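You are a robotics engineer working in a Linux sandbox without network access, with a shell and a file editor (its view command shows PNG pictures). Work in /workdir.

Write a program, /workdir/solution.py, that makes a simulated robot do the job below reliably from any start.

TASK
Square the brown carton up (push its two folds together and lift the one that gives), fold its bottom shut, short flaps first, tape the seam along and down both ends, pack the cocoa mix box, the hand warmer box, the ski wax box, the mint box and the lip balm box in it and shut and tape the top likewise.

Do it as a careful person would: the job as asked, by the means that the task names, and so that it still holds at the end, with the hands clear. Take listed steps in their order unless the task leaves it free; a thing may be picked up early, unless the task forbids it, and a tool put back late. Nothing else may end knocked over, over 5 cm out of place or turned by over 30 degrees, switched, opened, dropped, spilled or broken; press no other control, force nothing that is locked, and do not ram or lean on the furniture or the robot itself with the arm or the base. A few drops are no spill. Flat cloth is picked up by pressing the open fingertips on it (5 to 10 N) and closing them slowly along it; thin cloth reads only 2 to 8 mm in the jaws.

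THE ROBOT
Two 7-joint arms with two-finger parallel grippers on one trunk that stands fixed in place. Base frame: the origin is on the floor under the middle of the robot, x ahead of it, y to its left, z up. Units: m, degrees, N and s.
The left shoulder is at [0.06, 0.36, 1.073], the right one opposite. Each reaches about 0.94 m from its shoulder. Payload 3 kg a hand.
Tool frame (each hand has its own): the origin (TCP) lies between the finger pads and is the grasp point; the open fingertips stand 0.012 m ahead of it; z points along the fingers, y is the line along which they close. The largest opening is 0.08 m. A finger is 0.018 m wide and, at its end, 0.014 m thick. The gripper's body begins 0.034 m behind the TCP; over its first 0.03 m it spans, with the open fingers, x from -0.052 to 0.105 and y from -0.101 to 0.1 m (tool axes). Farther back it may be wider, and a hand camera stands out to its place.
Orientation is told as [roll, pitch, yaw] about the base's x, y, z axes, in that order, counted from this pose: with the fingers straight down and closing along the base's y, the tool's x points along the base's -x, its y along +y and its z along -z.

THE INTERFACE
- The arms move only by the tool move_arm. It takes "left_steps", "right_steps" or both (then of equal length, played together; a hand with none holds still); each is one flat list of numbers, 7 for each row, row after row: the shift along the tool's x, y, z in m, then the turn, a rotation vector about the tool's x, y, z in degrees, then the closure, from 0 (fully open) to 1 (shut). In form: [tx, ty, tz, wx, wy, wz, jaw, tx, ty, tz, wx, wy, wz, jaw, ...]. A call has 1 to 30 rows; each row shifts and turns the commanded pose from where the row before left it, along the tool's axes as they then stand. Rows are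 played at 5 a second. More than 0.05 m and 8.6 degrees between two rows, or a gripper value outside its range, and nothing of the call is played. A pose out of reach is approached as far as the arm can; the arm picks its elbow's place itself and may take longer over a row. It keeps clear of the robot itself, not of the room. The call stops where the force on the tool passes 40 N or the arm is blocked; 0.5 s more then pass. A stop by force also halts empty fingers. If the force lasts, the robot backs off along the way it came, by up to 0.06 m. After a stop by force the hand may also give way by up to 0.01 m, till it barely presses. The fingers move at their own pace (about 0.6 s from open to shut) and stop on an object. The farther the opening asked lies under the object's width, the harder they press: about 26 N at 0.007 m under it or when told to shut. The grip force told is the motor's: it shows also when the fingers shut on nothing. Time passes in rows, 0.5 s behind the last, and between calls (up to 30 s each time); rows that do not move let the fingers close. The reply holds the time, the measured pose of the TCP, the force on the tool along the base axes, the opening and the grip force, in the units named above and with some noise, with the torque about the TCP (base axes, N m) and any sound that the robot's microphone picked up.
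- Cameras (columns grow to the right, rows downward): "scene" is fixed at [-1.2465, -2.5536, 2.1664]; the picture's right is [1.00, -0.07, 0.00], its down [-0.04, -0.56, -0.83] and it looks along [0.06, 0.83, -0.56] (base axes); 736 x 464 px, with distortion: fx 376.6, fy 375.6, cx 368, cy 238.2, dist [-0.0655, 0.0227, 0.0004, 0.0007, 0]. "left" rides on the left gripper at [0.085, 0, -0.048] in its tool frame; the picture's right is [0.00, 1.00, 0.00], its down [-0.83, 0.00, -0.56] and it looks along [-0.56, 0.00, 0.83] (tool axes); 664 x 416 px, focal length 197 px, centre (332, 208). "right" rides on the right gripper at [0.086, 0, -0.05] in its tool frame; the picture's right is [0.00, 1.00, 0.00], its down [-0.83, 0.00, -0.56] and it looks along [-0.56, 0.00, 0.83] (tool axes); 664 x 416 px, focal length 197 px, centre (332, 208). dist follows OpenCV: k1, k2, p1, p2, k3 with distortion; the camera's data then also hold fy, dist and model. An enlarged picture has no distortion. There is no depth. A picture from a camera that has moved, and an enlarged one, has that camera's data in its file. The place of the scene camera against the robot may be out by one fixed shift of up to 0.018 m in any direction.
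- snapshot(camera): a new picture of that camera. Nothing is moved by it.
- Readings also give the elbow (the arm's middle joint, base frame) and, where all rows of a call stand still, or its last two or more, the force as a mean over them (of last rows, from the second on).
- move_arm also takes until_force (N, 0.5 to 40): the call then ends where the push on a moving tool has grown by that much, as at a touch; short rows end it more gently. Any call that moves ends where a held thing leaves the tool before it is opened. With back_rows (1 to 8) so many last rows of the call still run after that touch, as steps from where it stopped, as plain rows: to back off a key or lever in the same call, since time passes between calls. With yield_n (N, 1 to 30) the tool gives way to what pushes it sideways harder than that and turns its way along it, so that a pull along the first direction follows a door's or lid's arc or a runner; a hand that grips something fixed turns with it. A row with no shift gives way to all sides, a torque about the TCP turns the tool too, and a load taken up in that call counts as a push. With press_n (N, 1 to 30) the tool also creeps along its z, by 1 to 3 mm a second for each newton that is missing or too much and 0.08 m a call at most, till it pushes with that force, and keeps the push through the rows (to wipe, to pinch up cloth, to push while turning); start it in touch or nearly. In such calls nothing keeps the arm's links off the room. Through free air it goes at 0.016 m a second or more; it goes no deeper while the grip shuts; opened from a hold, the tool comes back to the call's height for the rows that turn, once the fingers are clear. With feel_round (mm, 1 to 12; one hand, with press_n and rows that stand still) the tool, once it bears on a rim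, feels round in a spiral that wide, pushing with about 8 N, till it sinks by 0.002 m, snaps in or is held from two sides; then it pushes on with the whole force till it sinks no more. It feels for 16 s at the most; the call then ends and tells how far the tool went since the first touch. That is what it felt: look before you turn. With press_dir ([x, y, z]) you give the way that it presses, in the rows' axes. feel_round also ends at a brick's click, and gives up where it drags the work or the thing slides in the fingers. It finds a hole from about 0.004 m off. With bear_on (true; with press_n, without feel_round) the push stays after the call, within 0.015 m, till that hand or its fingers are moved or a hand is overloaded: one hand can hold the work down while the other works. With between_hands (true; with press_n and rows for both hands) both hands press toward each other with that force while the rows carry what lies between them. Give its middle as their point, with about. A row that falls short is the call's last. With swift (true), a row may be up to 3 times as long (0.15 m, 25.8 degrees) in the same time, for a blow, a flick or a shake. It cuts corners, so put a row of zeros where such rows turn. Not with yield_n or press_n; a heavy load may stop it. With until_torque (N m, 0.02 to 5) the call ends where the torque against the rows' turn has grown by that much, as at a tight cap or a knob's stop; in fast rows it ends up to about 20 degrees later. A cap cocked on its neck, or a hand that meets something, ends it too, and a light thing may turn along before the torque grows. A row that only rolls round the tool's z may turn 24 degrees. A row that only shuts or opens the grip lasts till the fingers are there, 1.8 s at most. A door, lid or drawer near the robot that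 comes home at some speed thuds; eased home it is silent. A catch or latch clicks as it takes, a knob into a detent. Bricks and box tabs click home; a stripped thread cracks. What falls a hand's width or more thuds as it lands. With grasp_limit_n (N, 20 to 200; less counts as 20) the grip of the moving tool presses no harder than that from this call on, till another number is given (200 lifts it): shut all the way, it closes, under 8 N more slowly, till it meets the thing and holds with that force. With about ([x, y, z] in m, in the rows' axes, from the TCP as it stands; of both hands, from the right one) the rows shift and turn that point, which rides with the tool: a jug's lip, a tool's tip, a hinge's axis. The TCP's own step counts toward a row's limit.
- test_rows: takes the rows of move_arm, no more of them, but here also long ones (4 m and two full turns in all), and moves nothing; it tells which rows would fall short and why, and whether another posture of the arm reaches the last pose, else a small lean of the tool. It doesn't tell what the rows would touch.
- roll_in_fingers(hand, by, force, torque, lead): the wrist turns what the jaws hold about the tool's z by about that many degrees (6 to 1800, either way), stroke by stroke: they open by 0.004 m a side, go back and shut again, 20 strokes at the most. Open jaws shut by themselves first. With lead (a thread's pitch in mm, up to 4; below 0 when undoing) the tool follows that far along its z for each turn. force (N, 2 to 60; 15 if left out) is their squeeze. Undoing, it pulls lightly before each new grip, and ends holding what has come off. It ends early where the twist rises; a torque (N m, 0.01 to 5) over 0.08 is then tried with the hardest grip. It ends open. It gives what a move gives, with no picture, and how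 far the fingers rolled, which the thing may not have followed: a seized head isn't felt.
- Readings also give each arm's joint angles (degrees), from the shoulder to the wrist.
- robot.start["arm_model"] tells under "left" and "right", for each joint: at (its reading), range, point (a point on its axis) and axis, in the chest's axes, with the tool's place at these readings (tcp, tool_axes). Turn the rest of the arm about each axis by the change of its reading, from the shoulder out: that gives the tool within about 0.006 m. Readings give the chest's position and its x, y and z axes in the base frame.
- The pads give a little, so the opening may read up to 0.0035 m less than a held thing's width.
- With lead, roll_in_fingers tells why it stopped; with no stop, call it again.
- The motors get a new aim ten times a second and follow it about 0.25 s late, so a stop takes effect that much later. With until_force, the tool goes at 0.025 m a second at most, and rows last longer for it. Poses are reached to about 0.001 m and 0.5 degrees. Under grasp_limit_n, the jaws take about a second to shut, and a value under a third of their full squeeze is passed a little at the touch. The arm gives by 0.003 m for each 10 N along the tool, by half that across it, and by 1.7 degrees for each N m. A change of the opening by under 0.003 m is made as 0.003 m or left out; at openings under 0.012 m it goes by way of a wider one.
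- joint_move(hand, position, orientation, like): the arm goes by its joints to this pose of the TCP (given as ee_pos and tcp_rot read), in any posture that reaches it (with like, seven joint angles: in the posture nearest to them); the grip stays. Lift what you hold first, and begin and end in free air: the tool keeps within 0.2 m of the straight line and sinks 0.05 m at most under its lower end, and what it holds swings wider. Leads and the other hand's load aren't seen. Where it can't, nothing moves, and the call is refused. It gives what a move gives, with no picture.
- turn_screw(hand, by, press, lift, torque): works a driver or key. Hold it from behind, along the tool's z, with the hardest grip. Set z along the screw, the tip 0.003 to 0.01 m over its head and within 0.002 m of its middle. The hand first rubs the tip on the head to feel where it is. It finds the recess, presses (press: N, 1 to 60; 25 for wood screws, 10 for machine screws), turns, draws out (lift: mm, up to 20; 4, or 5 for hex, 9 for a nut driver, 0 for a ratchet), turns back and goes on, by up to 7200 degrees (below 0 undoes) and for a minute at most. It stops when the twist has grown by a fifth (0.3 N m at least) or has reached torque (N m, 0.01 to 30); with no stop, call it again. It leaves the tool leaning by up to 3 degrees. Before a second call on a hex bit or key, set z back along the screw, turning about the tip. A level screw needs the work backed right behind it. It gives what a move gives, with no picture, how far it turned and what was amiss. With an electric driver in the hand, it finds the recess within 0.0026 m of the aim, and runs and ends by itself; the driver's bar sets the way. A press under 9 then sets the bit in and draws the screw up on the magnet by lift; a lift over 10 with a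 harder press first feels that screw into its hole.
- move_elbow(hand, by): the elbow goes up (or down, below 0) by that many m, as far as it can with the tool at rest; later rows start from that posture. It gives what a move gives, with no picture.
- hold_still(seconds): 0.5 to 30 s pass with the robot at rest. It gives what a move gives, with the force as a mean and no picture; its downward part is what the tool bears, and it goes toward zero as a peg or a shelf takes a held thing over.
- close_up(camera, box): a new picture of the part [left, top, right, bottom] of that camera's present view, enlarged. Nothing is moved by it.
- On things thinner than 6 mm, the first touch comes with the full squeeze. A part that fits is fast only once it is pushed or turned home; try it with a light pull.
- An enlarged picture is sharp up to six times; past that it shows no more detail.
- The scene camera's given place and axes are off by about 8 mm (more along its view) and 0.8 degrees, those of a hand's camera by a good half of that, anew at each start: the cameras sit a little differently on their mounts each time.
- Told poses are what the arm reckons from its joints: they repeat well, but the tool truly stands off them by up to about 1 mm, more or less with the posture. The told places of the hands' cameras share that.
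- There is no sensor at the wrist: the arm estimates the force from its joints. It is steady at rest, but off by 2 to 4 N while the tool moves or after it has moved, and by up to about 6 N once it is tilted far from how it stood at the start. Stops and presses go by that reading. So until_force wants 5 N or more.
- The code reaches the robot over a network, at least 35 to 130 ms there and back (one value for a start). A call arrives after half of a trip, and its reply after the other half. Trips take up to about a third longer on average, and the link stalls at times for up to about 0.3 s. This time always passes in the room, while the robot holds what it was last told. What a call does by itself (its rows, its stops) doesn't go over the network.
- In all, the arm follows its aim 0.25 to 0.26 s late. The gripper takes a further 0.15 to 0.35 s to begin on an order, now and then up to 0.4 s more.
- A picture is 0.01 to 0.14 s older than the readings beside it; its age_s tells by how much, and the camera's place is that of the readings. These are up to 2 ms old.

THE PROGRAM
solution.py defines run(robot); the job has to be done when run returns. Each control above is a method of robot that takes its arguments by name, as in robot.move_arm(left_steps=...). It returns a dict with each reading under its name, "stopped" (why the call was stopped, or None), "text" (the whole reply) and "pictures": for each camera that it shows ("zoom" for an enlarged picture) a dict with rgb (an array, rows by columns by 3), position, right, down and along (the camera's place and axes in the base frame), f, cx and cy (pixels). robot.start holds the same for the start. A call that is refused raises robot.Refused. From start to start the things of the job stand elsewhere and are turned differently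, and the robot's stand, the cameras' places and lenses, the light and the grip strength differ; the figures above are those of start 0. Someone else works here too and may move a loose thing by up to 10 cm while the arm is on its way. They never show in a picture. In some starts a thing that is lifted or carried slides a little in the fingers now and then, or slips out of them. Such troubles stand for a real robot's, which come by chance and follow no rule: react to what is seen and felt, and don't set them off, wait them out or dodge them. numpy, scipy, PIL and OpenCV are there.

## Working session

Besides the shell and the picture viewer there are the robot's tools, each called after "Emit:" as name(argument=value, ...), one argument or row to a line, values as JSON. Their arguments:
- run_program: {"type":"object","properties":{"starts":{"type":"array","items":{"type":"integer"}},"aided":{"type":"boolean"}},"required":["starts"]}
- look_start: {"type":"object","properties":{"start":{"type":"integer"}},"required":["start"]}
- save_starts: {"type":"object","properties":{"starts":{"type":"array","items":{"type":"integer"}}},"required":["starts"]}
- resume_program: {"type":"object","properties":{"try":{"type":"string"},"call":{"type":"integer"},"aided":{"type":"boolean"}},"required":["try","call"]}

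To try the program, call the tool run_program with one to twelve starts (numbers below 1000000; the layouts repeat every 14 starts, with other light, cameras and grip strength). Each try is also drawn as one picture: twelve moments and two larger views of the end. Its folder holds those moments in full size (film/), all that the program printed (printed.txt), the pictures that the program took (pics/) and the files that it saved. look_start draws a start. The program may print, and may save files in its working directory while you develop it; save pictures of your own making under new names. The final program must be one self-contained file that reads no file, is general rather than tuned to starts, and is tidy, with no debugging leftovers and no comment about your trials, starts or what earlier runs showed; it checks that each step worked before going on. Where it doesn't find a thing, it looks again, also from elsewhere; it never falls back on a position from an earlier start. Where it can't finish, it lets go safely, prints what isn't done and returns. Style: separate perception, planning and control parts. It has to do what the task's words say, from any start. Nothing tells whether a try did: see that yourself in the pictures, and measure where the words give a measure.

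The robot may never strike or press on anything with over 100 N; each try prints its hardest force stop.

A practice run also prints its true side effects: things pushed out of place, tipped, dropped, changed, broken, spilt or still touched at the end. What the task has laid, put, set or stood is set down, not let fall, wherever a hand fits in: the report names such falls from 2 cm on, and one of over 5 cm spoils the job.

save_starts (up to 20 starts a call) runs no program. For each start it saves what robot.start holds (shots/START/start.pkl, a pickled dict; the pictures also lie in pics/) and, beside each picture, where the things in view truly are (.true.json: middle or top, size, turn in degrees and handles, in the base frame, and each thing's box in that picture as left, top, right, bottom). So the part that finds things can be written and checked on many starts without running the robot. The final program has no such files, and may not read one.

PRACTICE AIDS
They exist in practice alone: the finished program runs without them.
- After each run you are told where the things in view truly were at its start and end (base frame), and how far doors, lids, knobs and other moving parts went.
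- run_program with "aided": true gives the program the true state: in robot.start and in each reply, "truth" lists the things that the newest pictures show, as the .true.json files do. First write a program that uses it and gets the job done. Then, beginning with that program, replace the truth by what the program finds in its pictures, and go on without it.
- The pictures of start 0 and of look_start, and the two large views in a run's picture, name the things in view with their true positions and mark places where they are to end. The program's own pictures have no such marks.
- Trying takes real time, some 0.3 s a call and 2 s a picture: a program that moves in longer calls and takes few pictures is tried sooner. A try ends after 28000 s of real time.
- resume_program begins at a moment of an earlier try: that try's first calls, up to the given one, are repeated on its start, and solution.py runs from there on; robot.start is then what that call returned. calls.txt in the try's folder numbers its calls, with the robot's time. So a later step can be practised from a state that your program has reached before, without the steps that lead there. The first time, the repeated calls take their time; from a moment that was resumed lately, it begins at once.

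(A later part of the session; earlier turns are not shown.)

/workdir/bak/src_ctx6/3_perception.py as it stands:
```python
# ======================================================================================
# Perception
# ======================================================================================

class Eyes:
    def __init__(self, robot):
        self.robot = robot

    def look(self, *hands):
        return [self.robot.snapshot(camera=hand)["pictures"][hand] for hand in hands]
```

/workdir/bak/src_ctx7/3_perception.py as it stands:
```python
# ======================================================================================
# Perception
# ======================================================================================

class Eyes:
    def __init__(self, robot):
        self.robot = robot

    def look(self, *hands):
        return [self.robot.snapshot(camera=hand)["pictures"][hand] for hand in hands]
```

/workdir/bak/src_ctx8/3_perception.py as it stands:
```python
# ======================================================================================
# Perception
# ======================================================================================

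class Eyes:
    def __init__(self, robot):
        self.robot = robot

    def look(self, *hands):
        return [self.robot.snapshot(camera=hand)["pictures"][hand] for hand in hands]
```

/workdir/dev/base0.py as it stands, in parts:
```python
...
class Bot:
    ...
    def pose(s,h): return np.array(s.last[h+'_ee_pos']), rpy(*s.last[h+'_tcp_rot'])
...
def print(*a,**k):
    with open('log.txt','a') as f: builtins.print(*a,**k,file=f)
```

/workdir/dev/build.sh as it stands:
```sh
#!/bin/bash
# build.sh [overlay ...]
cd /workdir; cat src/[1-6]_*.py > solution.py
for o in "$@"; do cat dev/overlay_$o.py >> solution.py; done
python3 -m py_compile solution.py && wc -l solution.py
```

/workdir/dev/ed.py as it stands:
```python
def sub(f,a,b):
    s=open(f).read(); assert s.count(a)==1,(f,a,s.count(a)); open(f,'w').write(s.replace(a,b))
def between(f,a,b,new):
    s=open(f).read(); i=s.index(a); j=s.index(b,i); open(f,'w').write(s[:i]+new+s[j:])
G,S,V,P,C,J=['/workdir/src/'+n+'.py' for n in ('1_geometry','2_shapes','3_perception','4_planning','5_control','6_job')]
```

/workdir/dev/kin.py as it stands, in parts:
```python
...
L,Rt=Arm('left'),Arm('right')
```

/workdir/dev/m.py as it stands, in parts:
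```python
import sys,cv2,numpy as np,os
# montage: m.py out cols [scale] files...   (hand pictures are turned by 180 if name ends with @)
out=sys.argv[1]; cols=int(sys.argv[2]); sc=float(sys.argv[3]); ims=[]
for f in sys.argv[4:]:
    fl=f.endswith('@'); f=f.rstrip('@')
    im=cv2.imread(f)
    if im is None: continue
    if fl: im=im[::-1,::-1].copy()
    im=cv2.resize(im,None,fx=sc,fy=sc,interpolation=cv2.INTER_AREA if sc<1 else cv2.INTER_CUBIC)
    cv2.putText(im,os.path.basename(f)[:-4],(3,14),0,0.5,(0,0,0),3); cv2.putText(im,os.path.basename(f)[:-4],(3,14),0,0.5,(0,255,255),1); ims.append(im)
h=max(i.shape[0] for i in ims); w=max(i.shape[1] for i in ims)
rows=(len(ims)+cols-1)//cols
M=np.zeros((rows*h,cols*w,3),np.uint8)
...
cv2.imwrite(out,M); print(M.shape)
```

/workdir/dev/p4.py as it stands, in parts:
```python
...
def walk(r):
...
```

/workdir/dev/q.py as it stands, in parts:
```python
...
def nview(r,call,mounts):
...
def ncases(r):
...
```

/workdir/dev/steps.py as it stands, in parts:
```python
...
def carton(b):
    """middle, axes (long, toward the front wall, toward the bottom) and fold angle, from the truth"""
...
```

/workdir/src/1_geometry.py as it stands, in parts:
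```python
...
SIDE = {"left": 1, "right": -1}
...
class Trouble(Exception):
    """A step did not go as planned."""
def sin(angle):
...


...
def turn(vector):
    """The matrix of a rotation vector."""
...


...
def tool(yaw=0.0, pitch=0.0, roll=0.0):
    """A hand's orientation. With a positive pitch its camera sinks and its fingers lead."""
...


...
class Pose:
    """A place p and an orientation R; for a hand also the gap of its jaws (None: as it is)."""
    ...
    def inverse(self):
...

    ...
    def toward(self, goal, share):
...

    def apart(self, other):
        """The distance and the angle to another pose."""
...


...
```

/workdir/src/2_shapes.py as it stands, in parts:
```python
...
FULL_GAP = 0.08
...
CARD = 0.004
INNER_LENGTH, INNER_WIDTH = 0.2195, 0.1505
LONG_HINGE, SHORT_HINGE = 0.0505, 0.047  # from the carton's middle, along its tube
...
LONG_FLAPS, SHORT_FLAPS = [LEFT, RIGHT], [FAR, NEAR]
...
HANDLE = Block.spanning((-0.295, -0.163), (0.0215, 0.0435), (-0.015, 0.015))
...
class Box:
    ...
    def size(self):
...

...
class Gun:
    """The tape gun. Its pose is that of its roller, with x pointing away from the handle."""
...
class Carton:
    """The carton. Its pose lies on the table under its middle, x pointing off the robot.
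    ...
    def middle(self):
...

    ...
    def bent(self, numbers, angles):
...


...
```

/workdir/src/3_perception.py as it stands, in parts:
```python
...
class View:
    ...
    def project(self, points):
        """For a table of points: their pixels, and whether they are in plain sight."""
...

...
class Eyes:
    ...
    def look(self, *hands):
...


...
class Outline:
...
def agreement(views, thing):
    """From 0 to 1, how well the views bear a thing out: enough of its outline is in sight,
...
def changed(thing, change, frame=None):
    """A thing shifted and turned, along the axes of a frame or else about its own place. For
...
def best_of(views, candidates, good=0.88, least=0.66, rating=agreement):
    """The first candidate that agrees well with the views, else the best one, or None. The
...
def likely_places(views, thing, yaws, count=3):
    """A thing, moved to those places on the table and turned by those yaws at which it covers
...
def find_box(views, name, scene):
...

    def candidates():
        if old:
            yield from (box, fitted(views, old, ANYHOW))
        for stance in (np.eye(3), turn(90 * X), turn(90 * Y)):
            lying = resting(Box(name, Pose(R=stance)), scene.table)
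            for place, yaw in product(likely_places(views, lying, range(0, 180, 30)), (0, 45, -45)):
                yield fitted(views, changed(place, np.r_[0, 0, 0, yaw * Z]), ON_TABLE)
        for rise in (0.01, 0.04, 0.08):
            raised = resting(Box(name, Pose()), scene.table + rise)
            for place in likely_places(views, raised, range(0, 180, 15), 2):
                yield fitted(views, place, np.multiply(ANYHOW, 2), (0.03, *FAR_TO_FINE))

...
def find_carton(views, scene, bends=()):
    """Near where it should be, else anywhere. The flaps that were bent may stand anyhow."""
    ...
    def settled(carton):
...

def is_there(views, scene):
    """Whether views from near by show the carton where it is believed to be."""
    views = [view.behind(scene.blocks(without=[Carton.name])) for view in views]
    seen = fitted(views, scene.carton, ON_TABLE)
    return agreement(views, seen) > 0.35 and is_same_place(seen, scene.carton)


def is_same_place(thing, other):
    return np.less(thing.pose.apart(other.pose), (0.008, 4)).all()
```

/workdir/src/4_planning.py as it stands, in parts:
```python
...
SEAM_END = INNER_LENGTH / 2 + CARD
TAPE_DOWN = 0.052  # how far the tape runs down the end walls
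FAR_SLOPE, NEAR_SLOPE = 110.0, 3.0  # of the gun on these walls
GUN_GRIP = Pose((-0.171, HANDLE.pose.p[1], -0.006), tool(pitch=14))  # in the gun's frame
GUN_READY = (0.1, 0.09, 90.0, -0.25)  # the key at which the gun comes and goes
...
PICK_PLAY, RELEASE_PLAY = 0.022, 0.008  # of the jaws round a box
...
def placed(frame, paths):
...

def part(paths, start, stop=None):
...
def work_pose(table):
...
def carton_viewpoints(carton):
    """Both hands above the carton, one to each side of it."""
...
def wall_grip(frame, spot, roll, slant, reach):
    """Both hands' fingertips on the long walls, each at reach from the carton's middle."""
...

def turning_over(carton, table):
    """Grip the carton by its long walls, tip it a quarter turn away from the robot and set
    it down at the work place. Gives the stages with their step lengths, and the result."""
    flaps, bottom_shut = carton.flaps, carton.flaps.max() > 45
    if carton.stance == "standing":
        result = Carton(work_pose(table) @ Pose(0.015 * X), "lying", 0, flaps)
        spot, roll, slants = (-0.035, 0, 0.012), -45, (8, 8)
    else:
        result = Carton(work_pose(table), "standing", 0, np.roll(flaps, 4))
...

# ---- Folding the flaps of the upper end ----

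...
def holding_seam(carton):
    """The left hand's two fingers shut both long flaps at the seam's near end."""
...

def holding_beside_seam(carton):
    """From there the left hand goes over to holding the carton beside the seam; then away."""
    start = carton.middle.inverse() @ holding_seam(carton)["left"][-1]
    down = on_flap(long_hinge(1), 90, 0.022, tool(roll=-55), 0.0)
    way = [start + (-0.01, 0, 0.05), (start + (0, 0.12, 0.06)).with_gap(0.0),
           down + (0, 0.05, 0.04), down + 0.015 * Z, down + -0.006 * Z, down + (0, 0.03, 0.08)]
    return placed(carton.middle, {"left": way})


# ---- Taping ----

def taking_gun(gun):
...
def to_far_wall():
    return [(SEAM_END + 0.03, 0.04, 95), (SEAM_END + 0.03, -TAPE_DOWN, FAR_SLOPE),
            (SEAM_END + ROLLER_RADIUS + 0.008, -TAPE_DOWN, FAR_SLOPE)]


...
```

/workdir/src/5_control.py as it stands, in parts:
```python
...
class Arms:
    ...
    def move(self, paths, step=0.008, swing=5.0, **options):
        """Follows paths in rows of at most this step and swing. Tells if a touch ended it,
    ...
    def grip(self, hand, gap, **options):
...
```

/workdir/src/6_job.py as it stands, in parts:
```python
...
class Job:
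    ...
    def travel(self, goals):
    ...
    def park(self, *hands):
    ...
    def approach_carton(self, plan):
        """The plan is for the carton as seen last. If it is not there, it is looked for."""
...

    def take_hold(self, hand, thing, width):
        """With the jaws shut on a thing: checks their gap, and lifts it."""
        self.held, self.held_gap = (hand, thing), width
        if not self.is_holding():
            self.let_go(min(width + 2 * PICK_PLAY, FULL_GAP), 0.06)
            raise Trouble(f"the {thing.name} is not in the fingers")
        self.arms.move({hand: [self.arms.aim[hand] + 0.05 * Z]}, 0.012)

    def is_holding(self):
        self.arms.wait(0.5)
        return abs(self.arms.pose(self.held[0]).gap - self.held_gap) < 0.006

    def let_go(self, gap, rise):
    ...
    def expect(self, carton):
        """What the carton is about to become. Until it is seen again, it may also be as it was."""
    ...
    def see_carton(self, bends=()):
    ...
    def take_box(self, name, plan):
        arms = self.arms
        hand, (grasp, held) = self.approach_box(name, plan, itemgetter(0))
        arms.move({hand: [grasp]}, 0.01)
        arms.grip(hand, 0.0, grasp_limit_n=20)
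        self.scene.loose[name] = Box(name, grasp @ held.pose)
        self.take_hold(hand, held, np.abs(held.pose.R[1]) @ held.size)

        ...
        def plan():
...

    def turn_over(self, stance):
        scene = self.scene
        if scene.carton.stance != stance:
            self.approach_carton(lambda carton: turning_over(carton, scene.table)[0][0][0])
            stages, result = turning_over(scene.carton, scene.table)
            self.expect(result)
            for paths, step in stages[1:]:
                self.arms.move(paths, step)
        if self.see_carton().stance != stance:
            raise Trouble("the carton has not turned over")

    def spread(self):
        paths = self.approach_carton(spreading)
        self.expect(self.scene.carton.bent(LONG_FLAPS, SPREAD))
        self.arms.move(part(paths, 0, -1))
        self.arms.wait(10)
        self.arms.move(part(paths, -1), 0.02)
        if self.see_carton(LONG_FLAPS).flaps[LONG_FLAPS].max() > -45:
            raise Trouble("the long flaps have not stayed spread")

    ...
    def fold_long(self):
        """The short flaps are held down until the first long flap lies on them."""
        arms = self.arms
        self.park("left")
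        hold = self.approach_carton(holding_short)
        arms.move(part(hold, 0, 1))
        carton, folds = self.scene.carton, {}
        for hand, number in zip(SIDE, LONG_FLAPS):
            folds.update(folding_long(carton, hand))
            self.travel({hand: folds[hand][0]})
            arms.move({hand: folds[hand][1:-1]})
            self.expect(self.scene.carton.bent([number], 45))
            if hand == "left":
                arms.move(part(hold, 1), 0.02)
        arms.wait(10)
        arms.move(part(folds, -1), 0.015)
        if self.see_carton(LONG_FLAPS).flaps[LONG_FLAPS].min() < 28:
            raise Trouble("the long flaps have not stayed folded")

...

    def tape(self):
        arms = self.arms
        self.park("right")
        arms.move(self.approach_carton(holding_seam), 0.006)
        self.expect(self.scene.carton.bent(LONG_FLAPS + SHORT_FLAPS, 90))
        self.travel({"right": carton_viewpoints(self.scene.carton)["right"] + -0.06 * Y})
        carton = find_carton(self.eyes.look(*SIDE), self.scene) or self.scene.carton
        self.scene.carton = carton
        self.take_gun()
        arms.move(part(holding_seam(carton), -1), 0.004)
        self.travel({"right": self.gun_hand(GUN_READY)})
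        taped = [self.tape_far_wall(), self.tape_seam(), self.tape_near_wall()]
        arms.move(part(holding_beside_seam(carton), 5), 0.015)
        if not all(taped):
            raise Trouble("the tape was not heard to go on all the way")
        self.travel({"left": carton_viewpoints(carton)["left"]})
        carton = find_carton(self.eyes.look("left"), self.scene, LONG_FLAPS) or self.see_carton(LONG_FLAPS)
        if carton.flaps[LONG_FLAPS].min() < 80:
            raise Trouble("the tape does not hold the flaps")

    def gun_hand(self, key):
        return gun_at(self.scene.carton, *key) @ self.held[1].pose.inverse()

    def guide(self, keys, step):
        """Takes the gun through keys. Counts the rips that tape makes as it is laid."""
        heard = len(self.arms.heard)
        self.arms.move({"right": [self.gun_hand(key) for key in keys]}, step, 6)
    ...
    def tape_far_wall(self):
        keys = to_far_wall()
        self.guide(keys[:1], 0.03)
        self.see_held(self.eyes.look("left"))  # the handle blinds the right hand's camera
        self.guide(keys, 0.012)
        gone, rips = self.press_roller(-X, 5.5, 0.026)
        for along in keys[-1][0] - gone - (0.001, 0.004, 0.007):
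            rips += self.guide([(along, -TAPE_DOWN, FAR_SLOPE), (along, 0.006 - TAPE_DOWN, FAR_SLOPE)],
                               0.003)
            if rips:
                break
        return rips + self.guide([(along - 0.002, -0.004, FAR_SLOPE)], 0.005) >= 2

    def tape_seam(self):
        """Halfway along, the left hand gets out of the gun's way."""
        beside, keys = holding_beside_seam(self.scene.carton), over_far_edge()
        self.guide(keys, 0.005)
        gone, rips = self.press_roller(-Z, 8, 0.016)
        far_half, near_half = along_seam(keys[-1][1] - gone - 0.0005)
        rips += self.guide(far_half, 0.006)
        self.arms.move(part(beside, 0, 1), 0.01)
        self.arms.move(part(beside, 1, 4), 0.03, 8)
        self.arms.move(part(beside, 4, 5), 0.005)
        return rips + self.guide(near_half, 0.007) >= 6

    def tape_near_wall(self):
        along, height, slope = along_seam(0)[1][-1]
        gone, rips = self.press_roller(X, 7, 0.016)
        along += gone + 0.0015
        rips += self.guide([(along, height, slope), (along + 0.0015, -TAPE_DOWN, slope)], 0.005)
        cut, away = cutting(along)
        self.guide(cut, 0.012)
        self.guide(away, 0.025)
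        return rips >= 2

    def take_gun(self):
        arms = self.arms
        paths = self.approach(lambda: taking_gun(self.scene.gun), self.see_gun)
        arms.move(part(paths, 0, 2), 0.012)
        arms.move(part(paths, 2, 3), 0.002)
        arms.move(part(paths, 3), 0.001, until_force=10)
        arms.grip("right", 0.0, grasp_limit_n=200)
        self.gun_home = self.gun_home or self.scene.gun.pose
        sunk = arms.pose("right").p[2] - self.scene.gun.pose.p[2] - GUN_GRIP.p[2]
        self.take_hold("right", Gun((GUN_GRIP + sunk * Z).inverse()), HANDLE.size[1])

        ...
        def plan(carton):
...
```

```bash
cd /workdir && awk '/== tape the bottom/{n++} n==1' runs/061_start9/log.txt | cut -c1-170 | sed -n 20,62p; echo; awk '/== tape the bottom/{n++} n==1' runs/061_start1/log.txt | sed 's/ q\[[-0-9,]*\]//g' | cut -c1-150 | sed -n 9,24p
```

```text
  159 t427.1 tape_far_wall>guide r[840,-104,1126]F[3,-3,1]w22 q[-16,46,39,71,58,52,83]  [675,9,866]164/90
   see held [160]: tape gun[790,-105,960] yaw175.9 tilt89 ag0.79 moved[-1,-2,4][0,-1,-1] OFF[1,2,-1]-4 fl0  
  161 t430.2 tape_far_wall>guide r[872,-112,1015]F[3,-2,0]w22 q[-11,63,35,57,56,57,92]  [675,9,866]164/90
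  162 t431.5 press_roller>press r[869,-112,1016]F[4,-3,0]w22 q[-12,62,35,58,56,57,92]  [675,9,866]164/90
  163 t432.9 press_roller>press r[868,-112,1016]F[4,-2,0]w22 q[-12,62,35,59,57,57,91]  [675,9,866]164/90
  164 t434.2 press_roller>press r[866,-111,1016]F[3,-3,1]w22 q[-12,61,36,60,57,56,91]  [675,9,866]164/90
  165 t435.6 press_roller>press r[863,-111,1016]F[4,-3,1]w22 q[-13,61,36,61,57,56,90]  [675,9,866]164/90
  166 t436.9 press_roller>press r[862,-110,1016]F[3,-3,1]w22 q[-13,60,36,62,57,56,90]  [675,9,866]164/90
  167 t438.2 press_roller>press r[860,-110,1016]F[4,-4,-1]w22 q[-13,60,36,62,57,56,90]  [675,9,866]164/90
  168 t439.6 press_roller>press r[859,-110,1016]F[7,-4,-1]w22 q[-13,60,36,63,58,55,89]  [675,9,866]164/90
  169 t440.9 press_roller>press r[858,-110,1017]F[9,-4,0]w22 q[-14,59,36,64,58,55,88]  [675,9,866]164/90
  170 t442.3 press_roller>press r[856,-110,1017]F[10,-4,0]w22 q[-14,59,36,65,58,54,88]  [675,9,866]164/90
  171 t443.4 tape_far_wall>guide r[854,-109,1022]F[8,-3,-1]w22 q[-14,58,36,66,58,54,88]  [675,9,866]164/90 heard: rip
  172 t445.8 tape_far_wall>guide r[853,-109,1064]F[8,-4,0]w22 q[-14,54,37,66,58,55,91]  [675,9,867]165/90 heard: rip
  173 t451.3 tape_seam>guide r[776,-87,1110]F[2,-2,1]w22 q[-26,37,48,92,70,42,60]  [675,9,866]165/90
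  174 t452.7 press_roller>press r[776,-87,1107]F[3,-2,1]w22 q[-25,37,48,92,70,42,60]  [675,9,866]165/90
  175 t454.1 press_roller>press r[776,-87,1106]F[2,-2,1]w22 q[-25,37,48,92,70,42,59]  [675,9,866]165/90
  176 t455.4 press_roller>press r[776,-87,1104]F[3,-2,1]w22 q[-25,37,48,92,70,42,59]  [675,9,866]165/90
  177 t456.7 press_roller>press r[775,-88,1104]F[4,-2,8]w22 q[-26,37,48,93,70,42,59]  [675,9,866]165/90 heard: rip
  178 t461.3 tape_seam>guide r[669,-59,1103]F[5,-4,8]w22 q[-37,21,60,115,92,40,34]  [675,9,866]165/90 heard: rip, rip, rip
  179 t463.0 tape>tape_seam l[570,-41,975]F[0,-1,0]w55 q[23,16,13,121,-73,17,86]  [675,10,866]164/90
  180 t466.8 tape>tape_seam l[670,0,952]F[-1,1,2]w0 q[-30,64,67,95,-2,46,2]  [675,10,866]164/90
  181 t468.3 tape>tape_seam l[670,-1,935]F[-3,0,9]w0 q[-30,65,66,95,-2,45,1]  [675,10,866]164/90
  182 t474.9 tape_seam>guide r[474,-7,1082]F[4,-2,2]w22 q[-32,-27,64,148,135,61,8]  [675,10,866]164/90 heard: rip, rip, rip, rip
  183 t480.8 tape_seam>guide r[367,22,953]F[3,-4,0]w22 q[-35,13,76,159,158,69,-93]  [675,10,866]165/90 heard: rip
  184 t482.2 press_roller>press r[369,22,953]F[3,-4,0]w22 q[-35,13,76,159,158,68,-92]  [675,10,866]165/90
  185 t483.5 press_roller>press r[371,21,954]F[3,-3,0]w22 q[-35,13,75,159,157,69,-93]  [675,10,866]165/90
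  186 t484.9 press_roller>press r[371,21,953]F[0,-3,0]w22 q[-34,14,75,159,157,69,-93]  [676,10,866]165/90
  187 t486.2 press_roller>press r[373,20,953]F[-2,-3,0]w22 q[-35,14,75,159,157,68,-92]  [676,10,866]165/90
  188 t487.5 press_roller>press r[374,20,953]F[-4,-2,1]w22 q[-34,14,74,159,156,68,-92]  [677,10,866]165/90
  189 t488.9 press_roller>press r[375,20,952]F[-5,-2,1]w22 q[-35,14,74,159,156,68,-92]  [678,10,866]166/90
  190 t491.4 tape_near_wall>guide r[378,20,908]F[-4,-1,1]w22 q[-24,28,58,156,150,70,-103]  [679,11,866]168/90 heard: rip
  191 t495.4 tape_near_wall>guide r[429,6,1024]F[5,-4,0]w22 q[-68,26,105,148,142,34,-38]  [679,11,866]172/90 heard: snap
  192 t501.7 tape_near_wall>guide r[720,-332,1180]F[3,-3,1]w22 q[-70,34,71,102,51,62,73]  [678,11,866]172/90
  193 t503.7 attempt>tape l[679,28,1018]F[-1,0,1]w0 q[-35,60,72,94,0,52,4]  [678,12,866]172/90
TROUBLE tape the bottom the tape was not heard to go on all the way
== recover (call 193)
  194 t504.7 is_holding>wait   [678,12,866]172/90
  195 t506.1 _logged_recover>recover l[678,28,1037]F[0,0,1]w0 q[-35,58,72,94,0,54,5]  [678,12,866]172/90
  196 t507.2 _logged_recover>recover l[678,28,1083]F[1,0,1]w0 q[-36,56,75,91,1,57,8]  [678,12,866]172/90
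  197 t512.1 return_gun>travel r[692,-491,809]F[1,-1,-2]w22 q[-43,41,29,112,-32,23,-5]  [678,12,866]172/90
  198 t513.7 recover>return_gun r[691,-491,774]F[2,-2,-3]w22 q[-40,45,26,110,-34,20,-4]  [678,12,866]172/90
  199 t516.4 recover>return_gun r[691,-491,758]F[1,-1,0]w22 q[-39,47,25,110,-34,19,-3]  [678,12,866]172/90 stopped in row 11 (right hand): the force on the tool changed b

  144 t371.1 approach>travel r[761,-561,841]F[0,-2,-1]w48  [678,12,866]165/90
   see gun [145]: tape gun[944,-586,769] yaw3.0 tilt0 ag0.79  
  146 t372.1 take_gun>approach r[763,-562,842]F[0,-2,-1]w48  [678,12,866]165/90
  147 t375.7 tape>take_gun r[762,-562,767]F[-1,-1,0]w28  [678,12,866]165/90
  148 t377.7 tape>take_gun r[776,-561,767]F[-2,-1,0]w28  [678,12,866]165/90
  149 t380.9 tape>take_gun r[776,-562,758]F[-4,-2,8]w28  [678,12,866]165/90
  150 t381.8 take_gun>grip r[776,-562,758]F[0,-1,1]w22 bB86 fB86 [678,12,866]165/90 stops so far: 1, the hardest at 40 N stopped in row 1 (right hand)
TROUBLE tape the bottom stopped in row 1 (right hand): the force on the tool passed its limit at 40 N (the readings are from after the stop); the comm
== recover (call 150)
  151 t383.3 _logged_recover>recover r[776,-562,778]F[-1,-1,-4]w22 bB86 fB86 [678,12,866]165/90 stops so far: 1, the hardest at 40 N
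  152 t385.9 _logged_recover>recover r[773,-563,978]F[-1,0,-4]w22 bB86 fB87 [678,12,866]165/90 stops so far: 1, the hardest at 40 N
  153 t387.3 _logged_recover>recover l[582,-43,953]F[-2,0,1]w55 bB68 fB69 [678,12,866]165/90 stops so far: 1, the hardest at 40 N
  154 t388.9 _logged_recover>recover l[582,-43,1042]F[0,1,0]w55 bB39 fB40 l wall88 lB88 rB88 [678,12,866]165/90 stops so far: 1, the hardest at 40 N
  155 t392.3 search>travel l[611,118,1090]F[0,0,0]w80 r[566,-219,1092]F[0,0,0]w80 bB39 fB40 l wall88 lB88 rB88 [678,12,866]165/90 heard: thud stops so
   see carton [156, 157]: standing[655,-61,740] yaw-15.5 skew-2.3 [41,40,89,86,0,0,0,0] ag0.79  
   see gun [158, 159]: tape gun[799,-652,769] yaw-49.8 tilt0 ag0.77 MOVED 0.159 53  
```

```bash
cd /workdir && awk '/== fold the short bottom/{n++} /== tape/{n=9} n==1' runs/061_start3/log.txt | sed 's/ q\[[-0-9,]*\]//g' | cut -c1-150; python3 dev/m.py v/a.png 3 0.9 runs/061_start2/s183.png@ runs/061_start2/s193.png@ runs/061_start9/s204.png@ runs/061_start9/s205.png@ runs/061_start1/s297.png@ runs/061_start3/s2[01]?.png@ 2>&1 | tail -1; ls runs/061_start3/s1[89]?.png;  python3 -c "
import sys; sys.path.insert(0,'dev')
from kin import *
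print(Rt.rng.T)"
```

```text
== fold the short bottom flaps (call 85, t 185.2)
  86 t189.7 approach>travel l[524,-26,1047]F[0,0,3]w20 r[794,-99,1050]F[0,1,0]w20 bB-74 fB-72 [683,11,866]165/90
   see there [87, 88]: True  
  89 t190.7 approach_carton>approach l[524,-26,1048]F[0,0,3]w20 r[794,-99,1050]F[1,1,0]w20 bB-74 fB-72 [683,11,866]165/90
  90 t192.5 attempt>fold_short l[523,-26,978]F[-1,1,2]w20 r[794,-99,980]F[1,1,2]w20 bB-74 fB-72 [683,11,866]165/90
  91 t197.7 attempt>fold_short l[586,-41,924]F[1,2,9]w20 r[736,-82,922]F[-5,-2,9]w20 bB-74 fB-72 lB101 rB101 [684,11,866]165/90
  92 t210.3 fold_short>wait  bB-74 fB-72 lB103 rB102 [684,11,866]165/90
  93 t212.1 attempt>fold_short l[584,-42,1020]F[-1,2,2]w20 r[737,-83,1018]F[-1,0,0]w20 bB-74 fB-72 lB61 rB61 [684,11,866]165/90
  94 t214.5 search>travel l[617,114,1091]F[1,-1,1]w80 r[573,-222,1090]F[0,-1,0]w80 bB-74 fB-72 lB61 rB61 [684,11,866]165/90
   see carton [95, 96]: standing[665,-63,740] yaw-15.3 skew-0.0 [-73,-74,62,61,0,0,0,0] ag0.87  
== fold the long bottom flaps (call 96, t 214.5)
  97 t218.3 park>travel l[560,280,1079]F[2,0,0]w80 bB-74 fB-72 lB61 rB61 [684,11,866]165/90
  98 t221.7 approach>travel r[660,-83,999]F[0,-1,2]w80 bB-74 fB-72 lB61 rB61 [684,11,866]165/90
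   see there [99]: True  
  100 t222.7 approach_carton>approach r[660,-83,999]F[0,-1,2]w80 bB-74 fB-72 lB61 rB61 [684,11,866]165/90
  101 t225.3 attempt>fold_long r[661,-83,926]F[0,-2,7]w79 bB-74 fB-72 lB92 rB93 [693,8,866]165/90
  102 t227.9 fold_long>travel l[720,140,965]F[0,1,-2]w0 bB-74 fB-72 lB92 rB93 [693,8,866]165/90
  103 t234.5 attempt>fold_long l[694,44,979]F[1,2,-3]w0 bB-74 bT-3 fB-19 lB94 rB95 [693,9,874]165/93
  104 t238.7 attempt>fold_long l[677,-21,935]F[-1,4,10]w0 bB-74 bT3 lB92 rB93 [692,7,866]166/90
  105 t241.9 attempt>fold_long r[620,-228,1024]F[0,-1,2]w80 bB-74 [692,6,866]166/90
  106 t245.9 fold_long>travel r[610,-266,965]F[1,0,0]w0 bB-74 [692,6,866]166/90
  107 t252.5 attempt>fold_long r[635,-172,979]F[0,0,-3]w0 bB-12 [692,6,866]166/90
  108 t256.7 attempt>fold_long r[653,-106,935]F[-2,-3,12]w0  [692,7,866]166/90
  109 t267.3 fold_long>wait   [692,7,866]166/90
  110 t268.9 attempt>fold_long l[687,17,991]F[-1,-2,-2]w0 r[643,-144,990]F[1,2,0]w0 bB39 fB39 lB86 rB86 [692,7,866]166/90
  111 t271.5 search>travel l[618,114,1091]F[0,1,-1]w80 r[573,-223,1090]F[-3,-1,0]w80 bB39 fB39 lB86 rB86 [692,7,866]166/90
   see carton [112, 113]: standing[673,-67,740] yaw-14.8 skew0.6 [40,40,64,67,0,0,0,0] ag0.73 MOVED 0.010 0 OFF[1,0,0]-0 fl23 33s 
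(748, 1794, 3)
runs/061_start3/s181.png
runs/061_start3/s182.png
runs/061_start3/s183.png
runs/061_start3/s184.png
runs/061_start3/s189.png
runs/061_start3/s193.png
runs/061_start3/s194.png
runs/061_start3/s196.png
[[-164.  -99. -164.    6. -164.  -33. -209.]
 [ 164.   99.  164.  174.  164.  179.  119.]]
```

View /workdir/v/a.png

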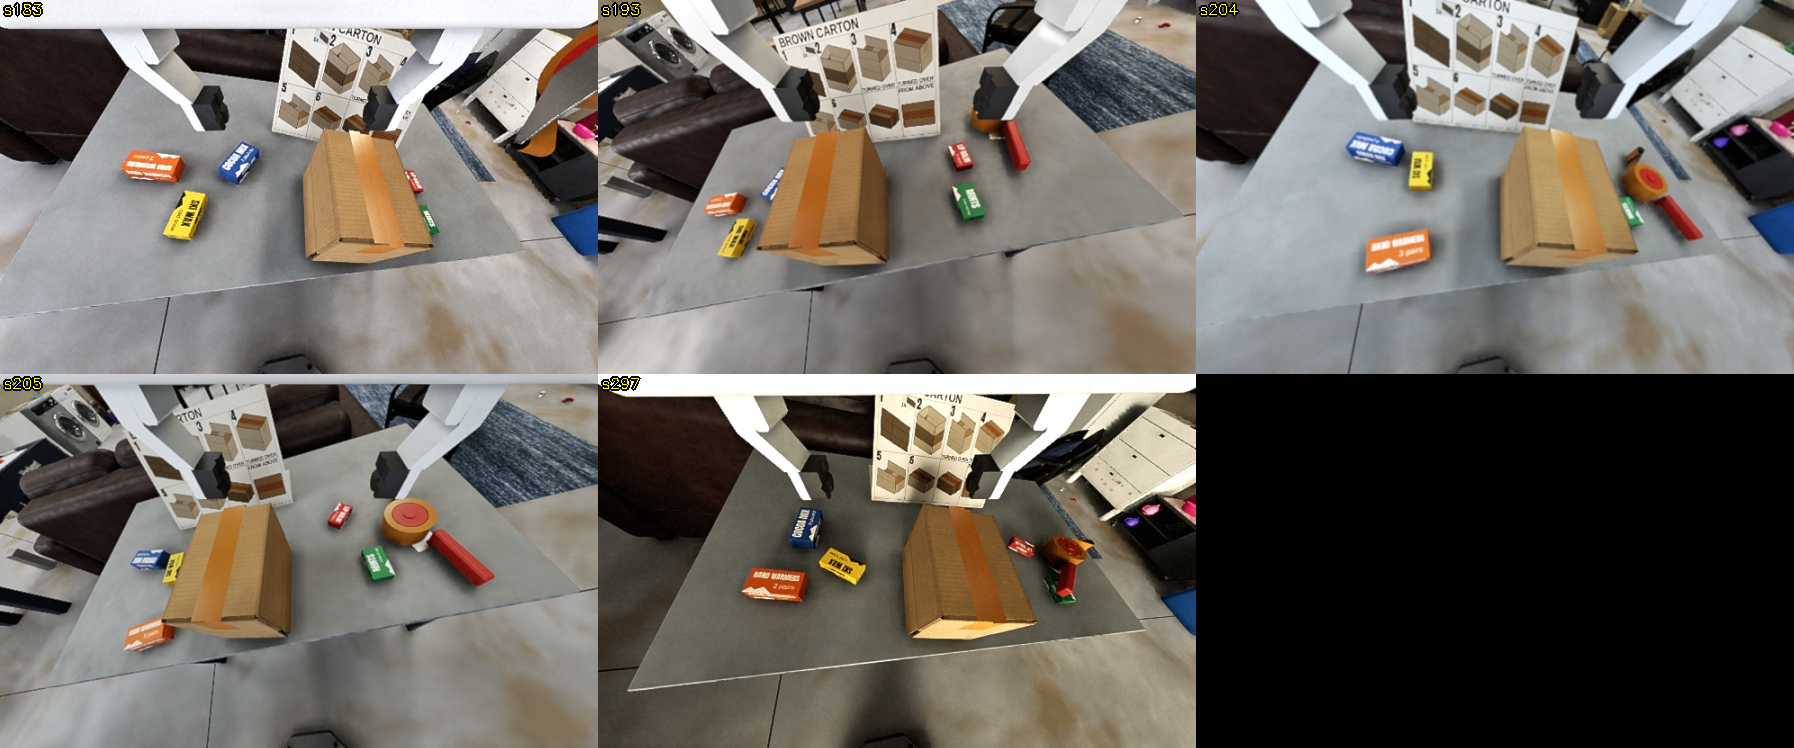

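```bash
cd /workdir && cat >> src/3_perception.py <<'E'
def is_taped(views, carton):
    """Whether most of the seam, as it would lie when shut, is redder than the card beside it."""
    grid = np.meshgrid((-0.055, -0.005, 0.005, 0.055), np.linspace(-0.1, 0.1, 21), LONG_HINGE)
    points, verdicts = carton.middle @ np.concatenate(grid, axis=-1), []
    for view in views:
        pixels, in_sight = view.project(points)
        tones = cv2.remap(view.tones, pixels, None, cv2.INTER_LINEAR)[in_sight.all(axis=1)]
        redness = tones[..., 0] / (tones.mean(axis=-1) + 0.01)
        verdicts += list(redness[:, 1:3].min(axis=1) > redness[:, ::3].mean(axis=1) + 0.02)
    return sum(verdicts) > 0.6 * len(verdicts) + 1


E
python3 - <<'E'
s=open('/workdir/src/3_perception.py').read()
import re
s=re.sub(r'\n*def is_taped','\n\n\ndef is_taped',s); open('/workdir/src/3_perception.py','w').write(s)
E
cd dev; cat > t1.py <<'E'
from q import *
import p4
def val(views,carton):
    grid = np.meshgrid((-0.055, -0.005, 0.005, 0.055), np.linspace(-0.1, 0.1, 21), LONG_HINGE)
    points, out = carton.middle @ np.concatenate(grid, axis=-1), []
    for view in views:
        pixels, in_sight = view.project(points)
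        tones = cv2.remap(view.tones, pixels, None, cv2.INTER_LINEAR)[in_sight.all(axis=1)]
        redness = tones[..., 0] / (tones.mean(axis=-1) + 0.01)
        d=redness[:, 1:3].min(axis=1) - redness[:, ::3].mean(axis=1)
        out.append(f'{view.hand[0]} n{len(d)} '+(str((np.percentile(d,[10,35,50,90])*1000).round().astype(int)) if len(d) else '')+' '+str(is_taped([view],carton))[0])
    return out
for r in ('61_1','61_2','61_3','61_9'):
    n=0
    for k,calls,a,o,t,mo in ncases(r):
        if k=='carton' and t and t.stance=='standing' and t.flaps[0]>20 and n<5: n+=1; print(r,calls,round(t.flaps[0]),*val([nview(r,c,mo) for c in calls[-2:]],o or t))
for r in ('51_6','50_0'):
    for k,vs,a,o,S in p4.walk(r):
        if k=='carton' and o and o.stance=='standing' and o.flaps[0]>20: print(r,vs,round(o.flaps[0]),*val([view(r,c) for c in vs],o))
E
python3 t1.py
```

```text
61_1 [134, 135] 40 l n21 [-166  -11  -10    4] F r n21 [-21  -2  -1  19] F
61_1 [142, 143] 89 l n6 [-18 -12 -10  -6] F r n17 [-10  -7  -4   0] F
61_1 [156, 157] 40 l n21 [-101  -17   -8    7] F r n21 [-20  -1   0   4] F
61_1 [166, 167] 89 l n6 [-8 -3 -2  8] F r n13 [-15 -10  -7   0] F
61_1 [224, 225] 89 l n21 [-126   -5   -2   15] F r n21 [-7 -3  3 61] F
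61_2 [130, 131] 42 l n21 [-189  -10   -6   23] F r n21 [-71  -3   1   8] F
61_2 [138, 139] 90 l n5 [-3 -2 -1  0] F r n11 [-17  -9  -9   1] F
61_2 [183] 90 l n21 [-2  1  3 51] F
61_2 [192, 193] 90 l n21 [-8 -1  1 65] F r n21 [-27  -3   0  42] F
61_2 [204, 205] 90 l n5 [-5 -2 -1  6] F r n8 [-7 -5 -4 17] F
61_3 [112, 113] 39 l n21 [-89 -16  -8   2] F r n21 [-102   -8   -1    5] F
61_3 [120, 121] 90 l n5 [-18  -8  -5   1] F r n12 [-13 -10  -7  26] F
61_3 [181, 182] 90 l n21 [-6  2  2 58] F r n21 [ 0  3  4 44] F
61_3 [193, 194] 90 l n6 [-14  -6  -2  26] F r n10 [-7 -4 -3 82] F
61_3 [219, 220] 90 l n21 [-32  -1   1  22] F r n21 [ 0  2  5 47] F
61_9 [138, 139] 41 l n21 [-35 -10  -9   2] F r n21 [-31  -3   0  42] F
61_9 [146, 147] 89 l n17 [-9 -6 -5  3] F r n12 [-8 -5 -5  3] F
61_9 [204, 205] 89 l n21 [-4  0  2 29] F r n21 [ -2   3   4 193] F
61_9 [217, 218] 89 l n12 [-53  -5  -3  11] F r n8 [-6 -2 -1 15] F
61_9 [243, 244] 89 l n21 [-7 -3 -1 45] F r n21 [ -2   0   3 163] F
51_6 [117, 118] 38 l n21 [-150  -18   -3    4] F r n21 [-47  -2   0  12] F
51_6 [125, 126] 89 l n5 [-54   6   7  12] F r n12 [-242  -14   -4    1] F
51_6 [181, 182] 89 l n21 [-24  -5  -3  19] F r n21 [-3  1  3 45] F
51_6 [340, 341] 39 l n21 [-43  -4  -2  25] F r n21 [-51  -5  -2   2] F
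51_6 [348, 349] 89 l n5 [-17  13  15  16] F r n9 [-13  -4  -2   0] F
51_6 [403, 404] 89 l n21 [-27  -4  -3   9] F r n21 [-6  0  1 12] F
51_6 [414, 415] 89 l n21 [-35  -6  -2   5] F r n21 [-5  0  2 14] F
51_6 [424, 425] 89 l n5 [-8 -5 -4  0] F r n9 [-4 -1  1 14] F
51_6 [480, 481] 89 l n21 [-31  -7  -1   4] F r n21 [-4  0  1 13] F
51_6 [491, 492] 89 l n21 [-32  -6  -3   6] F r n21 [-6  0  1 12] F
51_6 [501, 502] 89 l n5 [-6 -2 -2 -1] F r n9 [-4 -1  0 15] F
51_6 [556, 557] 89 l n21 [-28  -2   0   7] F r n21 [-3  0  1  9] F
51_6 [567, 568] 89 l n21 [-27  -6  -3   4] F r n21 [-5 -2 -1 13] F
51_6 [577, 578] 89 l n5 [-8 -3 -2  0] F r n10 [-7 -2  0 13] F
51_6 [631, 632] 89 l n21 [-32  -2   0   6] F r n21 [-5  0  2 12] F
51_6 [642, 643] 89 l n21 [-33  -2   0   6] F r n21 [-3 -1  1  9] F
50_0 [115, 116] 41 l n21 [-136  -24   -8    2] F r n21 [-18   0   1  28] F
50_0 [123, 124] 90 l n5 [-21 -12  -1   1] F r n12 [-33 -11  -6   4] F
50_0 [177, 178] 90 l n21 [-154   -4   -4   15] F r n21 [-90  -5  -4  71] F
```

```bash
cd /workdir && sed -i 's/grid = np.meshgrid((-0.055, -0.005, 0.005, 0.055), np.linspace(-0.1, 0.1, 21), LONG_HINGE)/grid = np.meshgrid(np.linspace(-0.1, 0.1, 21), (-0.055, -0.005, 0.005, 0.055), LONG_HINGE, indexing="ij")/' src/3_perception.py dev/t1.py; cd dev; python3 t1.py | head -28
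```

```text
61_1 [134, 135] 40 l n21 [-107  -69  -52  -17] F r n21 [-101  -66  -51  -26] F
61_1 [142, 143] 89 l n7 [-6 24 25 36] F r n16 [-14 -11 -10  -3] F
61_1 [156, 157] 40 l n21 [-76 -60 -53 -17] F r n21 [-97 -65 -62 -26] F
61_1 [166, 167] 89 l n7 [ 8 16 16 41] F r n16 [-15 -10  -9  -3] F
61_1 [224, 225] 89 l n21 [121 137 155 205] T r n21 [152 230 253 284] T
61_2 [130, 131] 42 l n21 [-72 -52 -48 -10] F r n21 [-95 -59 -53 -28] F
61_2 [138, 139] 90 l n10 [ 0  3  6 13] F r n15 [-12  -9  -7  -4] F
61_2 [183] 90 l n20 [ 8 24 45 95] T
61_2 [192, 193] 90 l n20 [ 7 41 47 87] T r n21 [127 168 185 211] T
61_2 [204, 205] 90 l n8 [ 78  99 123 148] T r n15 [ 63 144 168 198] T
61_3 [112, 113] 39 l n21 [-96 -76 -67 -16] F r n21 [-56 -24 -17  17] F
61_3 [120, 121] 90 l n7 [-36 -19  20  28] F r n15 [-17 -14 -12 -11] F
61_3 [181, 182] 90 l n21 [ 79  95 109 143] T r n21 [120 153 170 206] T
61_3 [193, 194] 90 l n8 [38 44 67 97] T r n16 [ 40 104 137 191] T
61_3 [219, 220] 90 l n21 [ 86 104 113 145] T r n21 [117 153 174 210] T
61_9 [138, 139] 41 l n21 [-48 -43 -24  -9] F r n21 [-113  -41  -32  -14] F
61_9 [146, 147] 89 l n17 [ 0  5  6 13] F r n16 [-11  -9  -8  -4] F
61_9 [204, 205] 89 l n21 [ 32  49  61 109] T r n21 [ 81 134 159 189] T
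61_9 [217, 218] 89 l n12 [ 26  77  92 113] T r n15 [ 31 107 124 171] T
61_9 [243, 244] 89 l n21 [ 45  56  71 112] T r n21 [ 80 137 156 185] T
51_6 [117, 118] 38 l n20 [-156  -86  -80  -16] F r n20 [-93 -64 -38 -15] F
51_6 [125, 126] 89 l n7 [-13  -1  16  26] F r n15 [-20 -13 -11  -7] F
51_6 [181, 182] 89 l n20 [101 133 162 196] T r n21 [150 187 212 238] T
51_6 [340, 341] 39 l n21 [-132 -113  -87  -18] F r n21 [-100  -78  -43  -24] F
51_6 [348, 349] 89 l n9 [-29 -26   1  20] F r n15 [-16 -15 -13  -8] F
51_6 [403, 404] 89 l n21 [ -3  23  64 152] T r n21 [199 219 229 245] T
51_6 [414, 415] 89 l n21 [ -4  27  53 153] T r n21 [203 225 231 248] T
51_6 [424, 425] 89 l n10 [-57 -46 -35  23] F r n15 [158 222 238 254] T
```

```bash
cd /workdir && cp -r src bak/src_ctx10a && python3 - <<'E'
import sys; sys.path.insert(0,'dev')
from ed import *
s=open(V).read(); i=s.index('def is_taped')
s=s[:i]+'''def is_taped(view, carton):
    """Whether most of the seam, as it would lie when shut, is redder than the card beside it."""
    grid = [[(along, across, LONG_HINGE) for across in (-0.055, -0.005, 0.005, 0.055)]
            for along in np.linspace(-0.1, 0.1, 21)]
    pixels, in_sight = view.project(carton.middle @ grid)
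    tones = cv2.remap(view.tones, pixels, None, cv2.INTER_LINEAR)[in_sight.all(axis=1)]
    redness = tones[..., 0] / (tones.mean(axis=-1) + 0.01)
    is_redder = redness[:, 1:3].min(axis=1) > redness[:, ::3].mean(axis=1) + 0.005
    return is_redder.sum() > len(grid) / 2


'''
open(V,'w').write(s)
between(V,'''    def candidates():
        shapes = [scene.carton, *scene.instead]''','def is_there(','''    expected = settled(scene.carton)
    if is_same_place(expected, scene.carton, 0.015) and agreement(views, expected) > 0.68:
        return expected

    def candidates():
        yield from (expected, *map(settled, scene.instead))
        guesses = [guess for shape in (scene.carton, *scene.instead)
                   for guess in likely_places(views, shape, range(-30, 31, 6), 1)]
        for shift, yaw, guess in product((0 * X, X, -X, Y, -Y), (0, 10, -10), guesses):
            yield settled(changed(guess, np.r_[0.025 * shift, yaw * Z]))

    return best_of(views, islice(candidates(), 24), 0.76, 0.66)


''')
sub(V,'''def is_same_place(thing, other):
    return np.less(thing.pose.apart(other.pose), (0.008, 4)).all()''','''def is_same_place(thing, other, distance=0.008):
    return np.less(thing.pose.apart(other.pose), (distance, 4)).all()''')
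sub(P,'FAR_SLOPE, NEAR_SLOPE = 110.0, 3.0','FAR_SLOPE, NEAR_SLOPE = 106.0, 3.0')
sub(P,'(SEAM_END + 0.03, 0.04, 95), (SEAM_END + 0.03, -TAPE_DOWN, FAR_SLOPE)','(SEAM_END + 0.03, 0.04, 95), (SEAM_END + 0.026, -TAPE_DOWN, FAR_SLOPE)')
between(P,'def turning_over(','# ---- Folding the flaps','''def carrying(carton, result, tip, lift, spot, roll, slants):
    """Grip the carton by its long walls, lift it, tip it away from the robot by an angle and
    set it down as the result. Gives the stages with their step lengths, and that result."""
    touch = INNER_WIDTH / 2 + CARD
    squeeze = touch - 0.0095
    start, end = carton.middle, result.middle
    raised, over = start + lift * Z, end + (start.p[2] + lift - end.p[2]) * Z
    leaning = 0.1 * abs(sin(carton.skew))  # walls that lean are set straight by the grip
    end = end @ Pose(0.001 * Z, turn(tip * Y))

    def grips(frames, reach, shares):
        poses = [wall_grip(frame, spot, roll, np.interp(share, (0, 1), slants), reach)
                 for frame, share in zip(frames, shares)]
        return {hand: [pose[hand] for pose in poses] for hand in SIDE}

    shares = np.linspace(0, 1, 11)
    swing = [raised.toward(over, k) @ Pose(R=turn(tip * k * Y)) for k in shares]
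    stages = [(grips([start + 0.03 * Z], touch + leaning + 0.045, [0]), 0.02),
              (grips([start], touch + leaning + 0.012, [0]), 0.012),
              (grips([start], touch, [0]), 0.004),
              (grips([start], squeeze, [0]), 0.002),
              (grips(swing, squeeze, shares), 0.015),
              (grips([end], squeeze, [1]), 0.008),
              (grips([end], touch + 0.02, [1]), 0.004),
              (grips([end + 0.05 * Z], touch + 0.07, [1]), 0.02)]
    return stages, result


def turning_over(carton):
    """A quarter turn away from the robot, ending at the work place."""
    flaps, place = carton.flaps, work_pose(carton.pose.p[2])
    lift = place.p[2] + 0.19 - carton.middle.p[2]
    if carton.stance == "standing":
        lying = Carton(place @ Pose(0.015 * X), "lying", 0, flaps)
        return carrying(carton, lying, 90, lift, (-0.035, 0, 0.012), -45, (8, 8))
    spot, slants = ((-0.033, 0, 0.04), (8, 15)) if flaps.max() > 45 else ((0, 0, 0.055), (5, 8))
    standing = Carton(place, "standing", 0, np.roll(flaps, 4))
    return carrying(carton, standing, 90, lift, spot, -85, slants)


def centring(carton):
    """A standing carton that has strayed is brought back to the work place."""
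    centred = replace(carton, pose=work_pose(carton.pose.p[2]))
    return carrying(carton, centred, 0, 0.008, (0, 0, 0.03), 5, (15, 15))


''')
between(P,'def holding_beside_seam(','# ---- Taping ----','''def holding_beside_seam(carton):
    """From there the left hand goes over to holding the carton beside the seam, with its
    fingers far apart so that it cannot turn; then away."""
    start = carton.middle.inverse() @ holding_seam(carton)["left"][-1]
    down = Pose((0, 0.052, start.p[2]), tool(-90, 40), FULL_GAP)
    way = [start + (-0.01, 0, 0.05), start + (0, 0.12, 0.06), down + (-0.04, 0.07, 0.05),
           down + 0.025 * Z, down, down + (0, 0.03, 0.08)]
    return placed(carton.middle, {"left": way})


''')
between(J,'    def take_hold(','    def is_holding(','''    def take_hold(self, hand, thing, width, force):
        """Shuts the jaws on a thing, checks their gap, and lifts it."""
        self.held, self.held_gap = (hand, thing), width
        try:
            self.arms.grip(hand, 0.0, grasp_limit_n=force)
        except Trouble:  # a jolt as they meet the thing halts the jaws
            self.arms.grip(hand, 0.0)
        if not self.is_holding():
            self.let_go(min(width + 2 * PICK_PLAY, FULL_GAP), 0.06)
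            raise Trouble(f"the {thing.name} is not in the fingers")
        self.arms.move({hand: [self.arms.aim[hand] + 0.05 * Z]}, 0.012)

''')
sub(J,'''        arms.grip(hand, 0.0, grasp_limit_n=20)
''','')
sub(J,'''np.abs(held.pose.R[1]) @ held.size)''','''np.abs(held.pose.R[1]) @ held.size, force=20)''')
sub(J,'''        arms.grip("right", 0.0, grasp_limit_n=200)
        self.gun_home = self.gun_home or self.scene.gun.pose
        sunk = arms.pose("right").p[2] - self.scene.gun.pose.p[2] - GUN_GRIP.p[2]
        self.take_hold("right", Gun((GUN_GRIP + sunk * Z).inverse()), HANDLE.size[1])''','''        arms.move({"right": [arms.aim["right"] + 0.0015 * Z]})
        self.gun_home = self.gun_home or self.scene.gun.pose
        sunk = arms.pose("right").p[2] - self.scene.gun.pose.p[2] - GUN_GRIP.p[2]
        self.take_hold("right", Gun((GUN_GRIP + sunk * Z).inverse()), HANDLE.size[1], force=200)''')
between(J,'    def turn_over(','        paths = self.approach_carton(spreading)','''    def carry(self, plan):
        self.approach_carton(lambda carton: plan(carton)[0][0][0])
        stages, result = plan(self.scene.carton)
        self.expect(result)
        for paths, step in stages[1:]:
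            self.arms.move(paths, step)
        self.see_carton()

    def turn_over(self, stance):
        if self.scene.carton.stance != stance:
            self.carry(turning_over)
        if self.scene.carton.stance != stance:
            raise Trouble("the carton has not turned over")

    def centre(self):
        """Only at the work place are both ends of the carton within reach."""
        for _ in range(2):
            off = self.scene.carton.pose.apart(work_pose(self.scene.table))
            if np.greater(off, (0.011, 2.5)).any():
                self.carry(centring)

    def spread(self):
        self.centre()
''')
sub(J,'''            self.expect(self.scene.carton.bent([number], 45))''','''            self.expect(self.scene.carton.bent([number, *SHORT_FLAPS], (42, 87, 87)))''')
between(J,'    def tape(self):','    def gun_hand(','''    def tape(self):
        """The left hand holds the flaps shut while the right one draws the gun over them."""
        arms, scene = self.arms, self.scene
        self.centre()
        self.park("right")
        arms.move(self.approach_carton(holding_seam), 0.006)
        self.expect(scene.carton.bent(LONG_FLAPS + SHORT_FLAPS, 90))
        self.travel({"right": carton_viewpoints(scene.carton)["right"] + -0.06 * Y})
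        carton = scene.carton = find_carton(self.eyes.look(*SIDE), scene) or scene.carton
        self.take_gun()
        arms.move(part(holding_seam(carton), -1), 0.004)
        self.travel({"right": self.gun_hand(GUN_READY)})
        rips = [self.tape_far_wall(), self.tape_seam(), self.tape_near_wall()]
        arms.move(part(holding_beside_seam(carton), 5), 0.015)
        if np.less(rips, (1, 7, 1)).any() or sum(rips) < 10:
            raise Trouble("the tape was not heard to go on all the way")
        for aside in (0, 0.12):
            self.travel({"left": carton_viewpoints(carton)["left"] + -aside * Y})
            views = self.eyes.look("left")
            scene.carton = find_carton(views, replace(scene, instead=[])) or carton
            if is_taped(views[0], scene.carton):
                scene.instead = []
                return
        raise Trouble("the tape is not seen on the seam")

''')
sub(J,'''FAR_SLOPE)], 0.005) >= 2''','''FAR_SLOPE)], 0.005)''')
sub(J,'''self.guide(near_half, 0.007) >= 6''','''self.guide(near_half, 0.007)''')
sub(J,'''        return rips >= 2''','''        return rips''')
E
dev/build.sh log check && python3 dev/mock.py | tail -3; grep -n "snap\|rip" runs/061_start3/log.txt | head -12 | sed 's/ q\[[-0-9,]*\]//g' | cut -c1-140
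```

```text
2164 solution.py
Trying to tape the bottom: the tape is not seen on the seam.
Not done: tape the bottom; put the tape gun back from the bottom; tip the carton on its end; stand the carton upright; make room for packing; spread the long top flaps; pack the cocoa mix box; pack the hand warmer box; pack the ski wax box; pack the mint box; pack the lip balm box; fold the short top flaps; fold the long top flaps; tape the top; put the tape gun back from the top.
mock done
25:  22 t44.3 take_box>grip r[772,-265,760]F[0,0,1]w45  [679,67,742]-81/0
31:  28 t56.4 let_go>grip r[665,-502,760]F[1,1,2]w68  [679,67,742]-81/0
40:  37 t68.7 take_box>grip r[639,-299,758]F[0,-2,0]w39  [679,67,742]-81/0
46:  43 t79.5 let_go>grip r[640,-302,760]F[0,-1,1]w63  [679,67,742]-81/0
127:  128 t327.7 take_gun>grip r[722,-419,758]F[-1,0,9]w22  [692,8,866]165/90
148:  149 t363.5 tape_far_wall>guide r[867,-106,1022]F[4,1,-5]w23  [692,8,866]165/90 heard: rip
149:  150 t365.9 tape_far_wall>guide r[865,-105,1063]F[5,0,-5]w24  [692,8,867]165/90 heard: rip
150:  151 t371.6 tape_seam>guide r[796,-86,1109]F[1,2,-3]w22  [692,8,866]165/90 heard: rip
155:  156 t381.8 tape_seam>guide r[687,-58,1106]F[2,2,8]w22  [692,8,866]165/90 heard: rip, rip, rip
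159:  160 t395.6 tape_seam>guide r[492,-8,1082]F[1,2,1]w22  [692,8,866]165/90 heard: rip, rip, rip, rip
160:  161 t401.6 tape_seam>guide r[384,20,953]F[2,-1,-5]w22  [693,8,866]166/90 heard: rip
166:  167 t411.1 tape_near_wall>guide r[394,18,908]F[-7,3,-3]w22  [695,9,866]167/90 heard: rip
```

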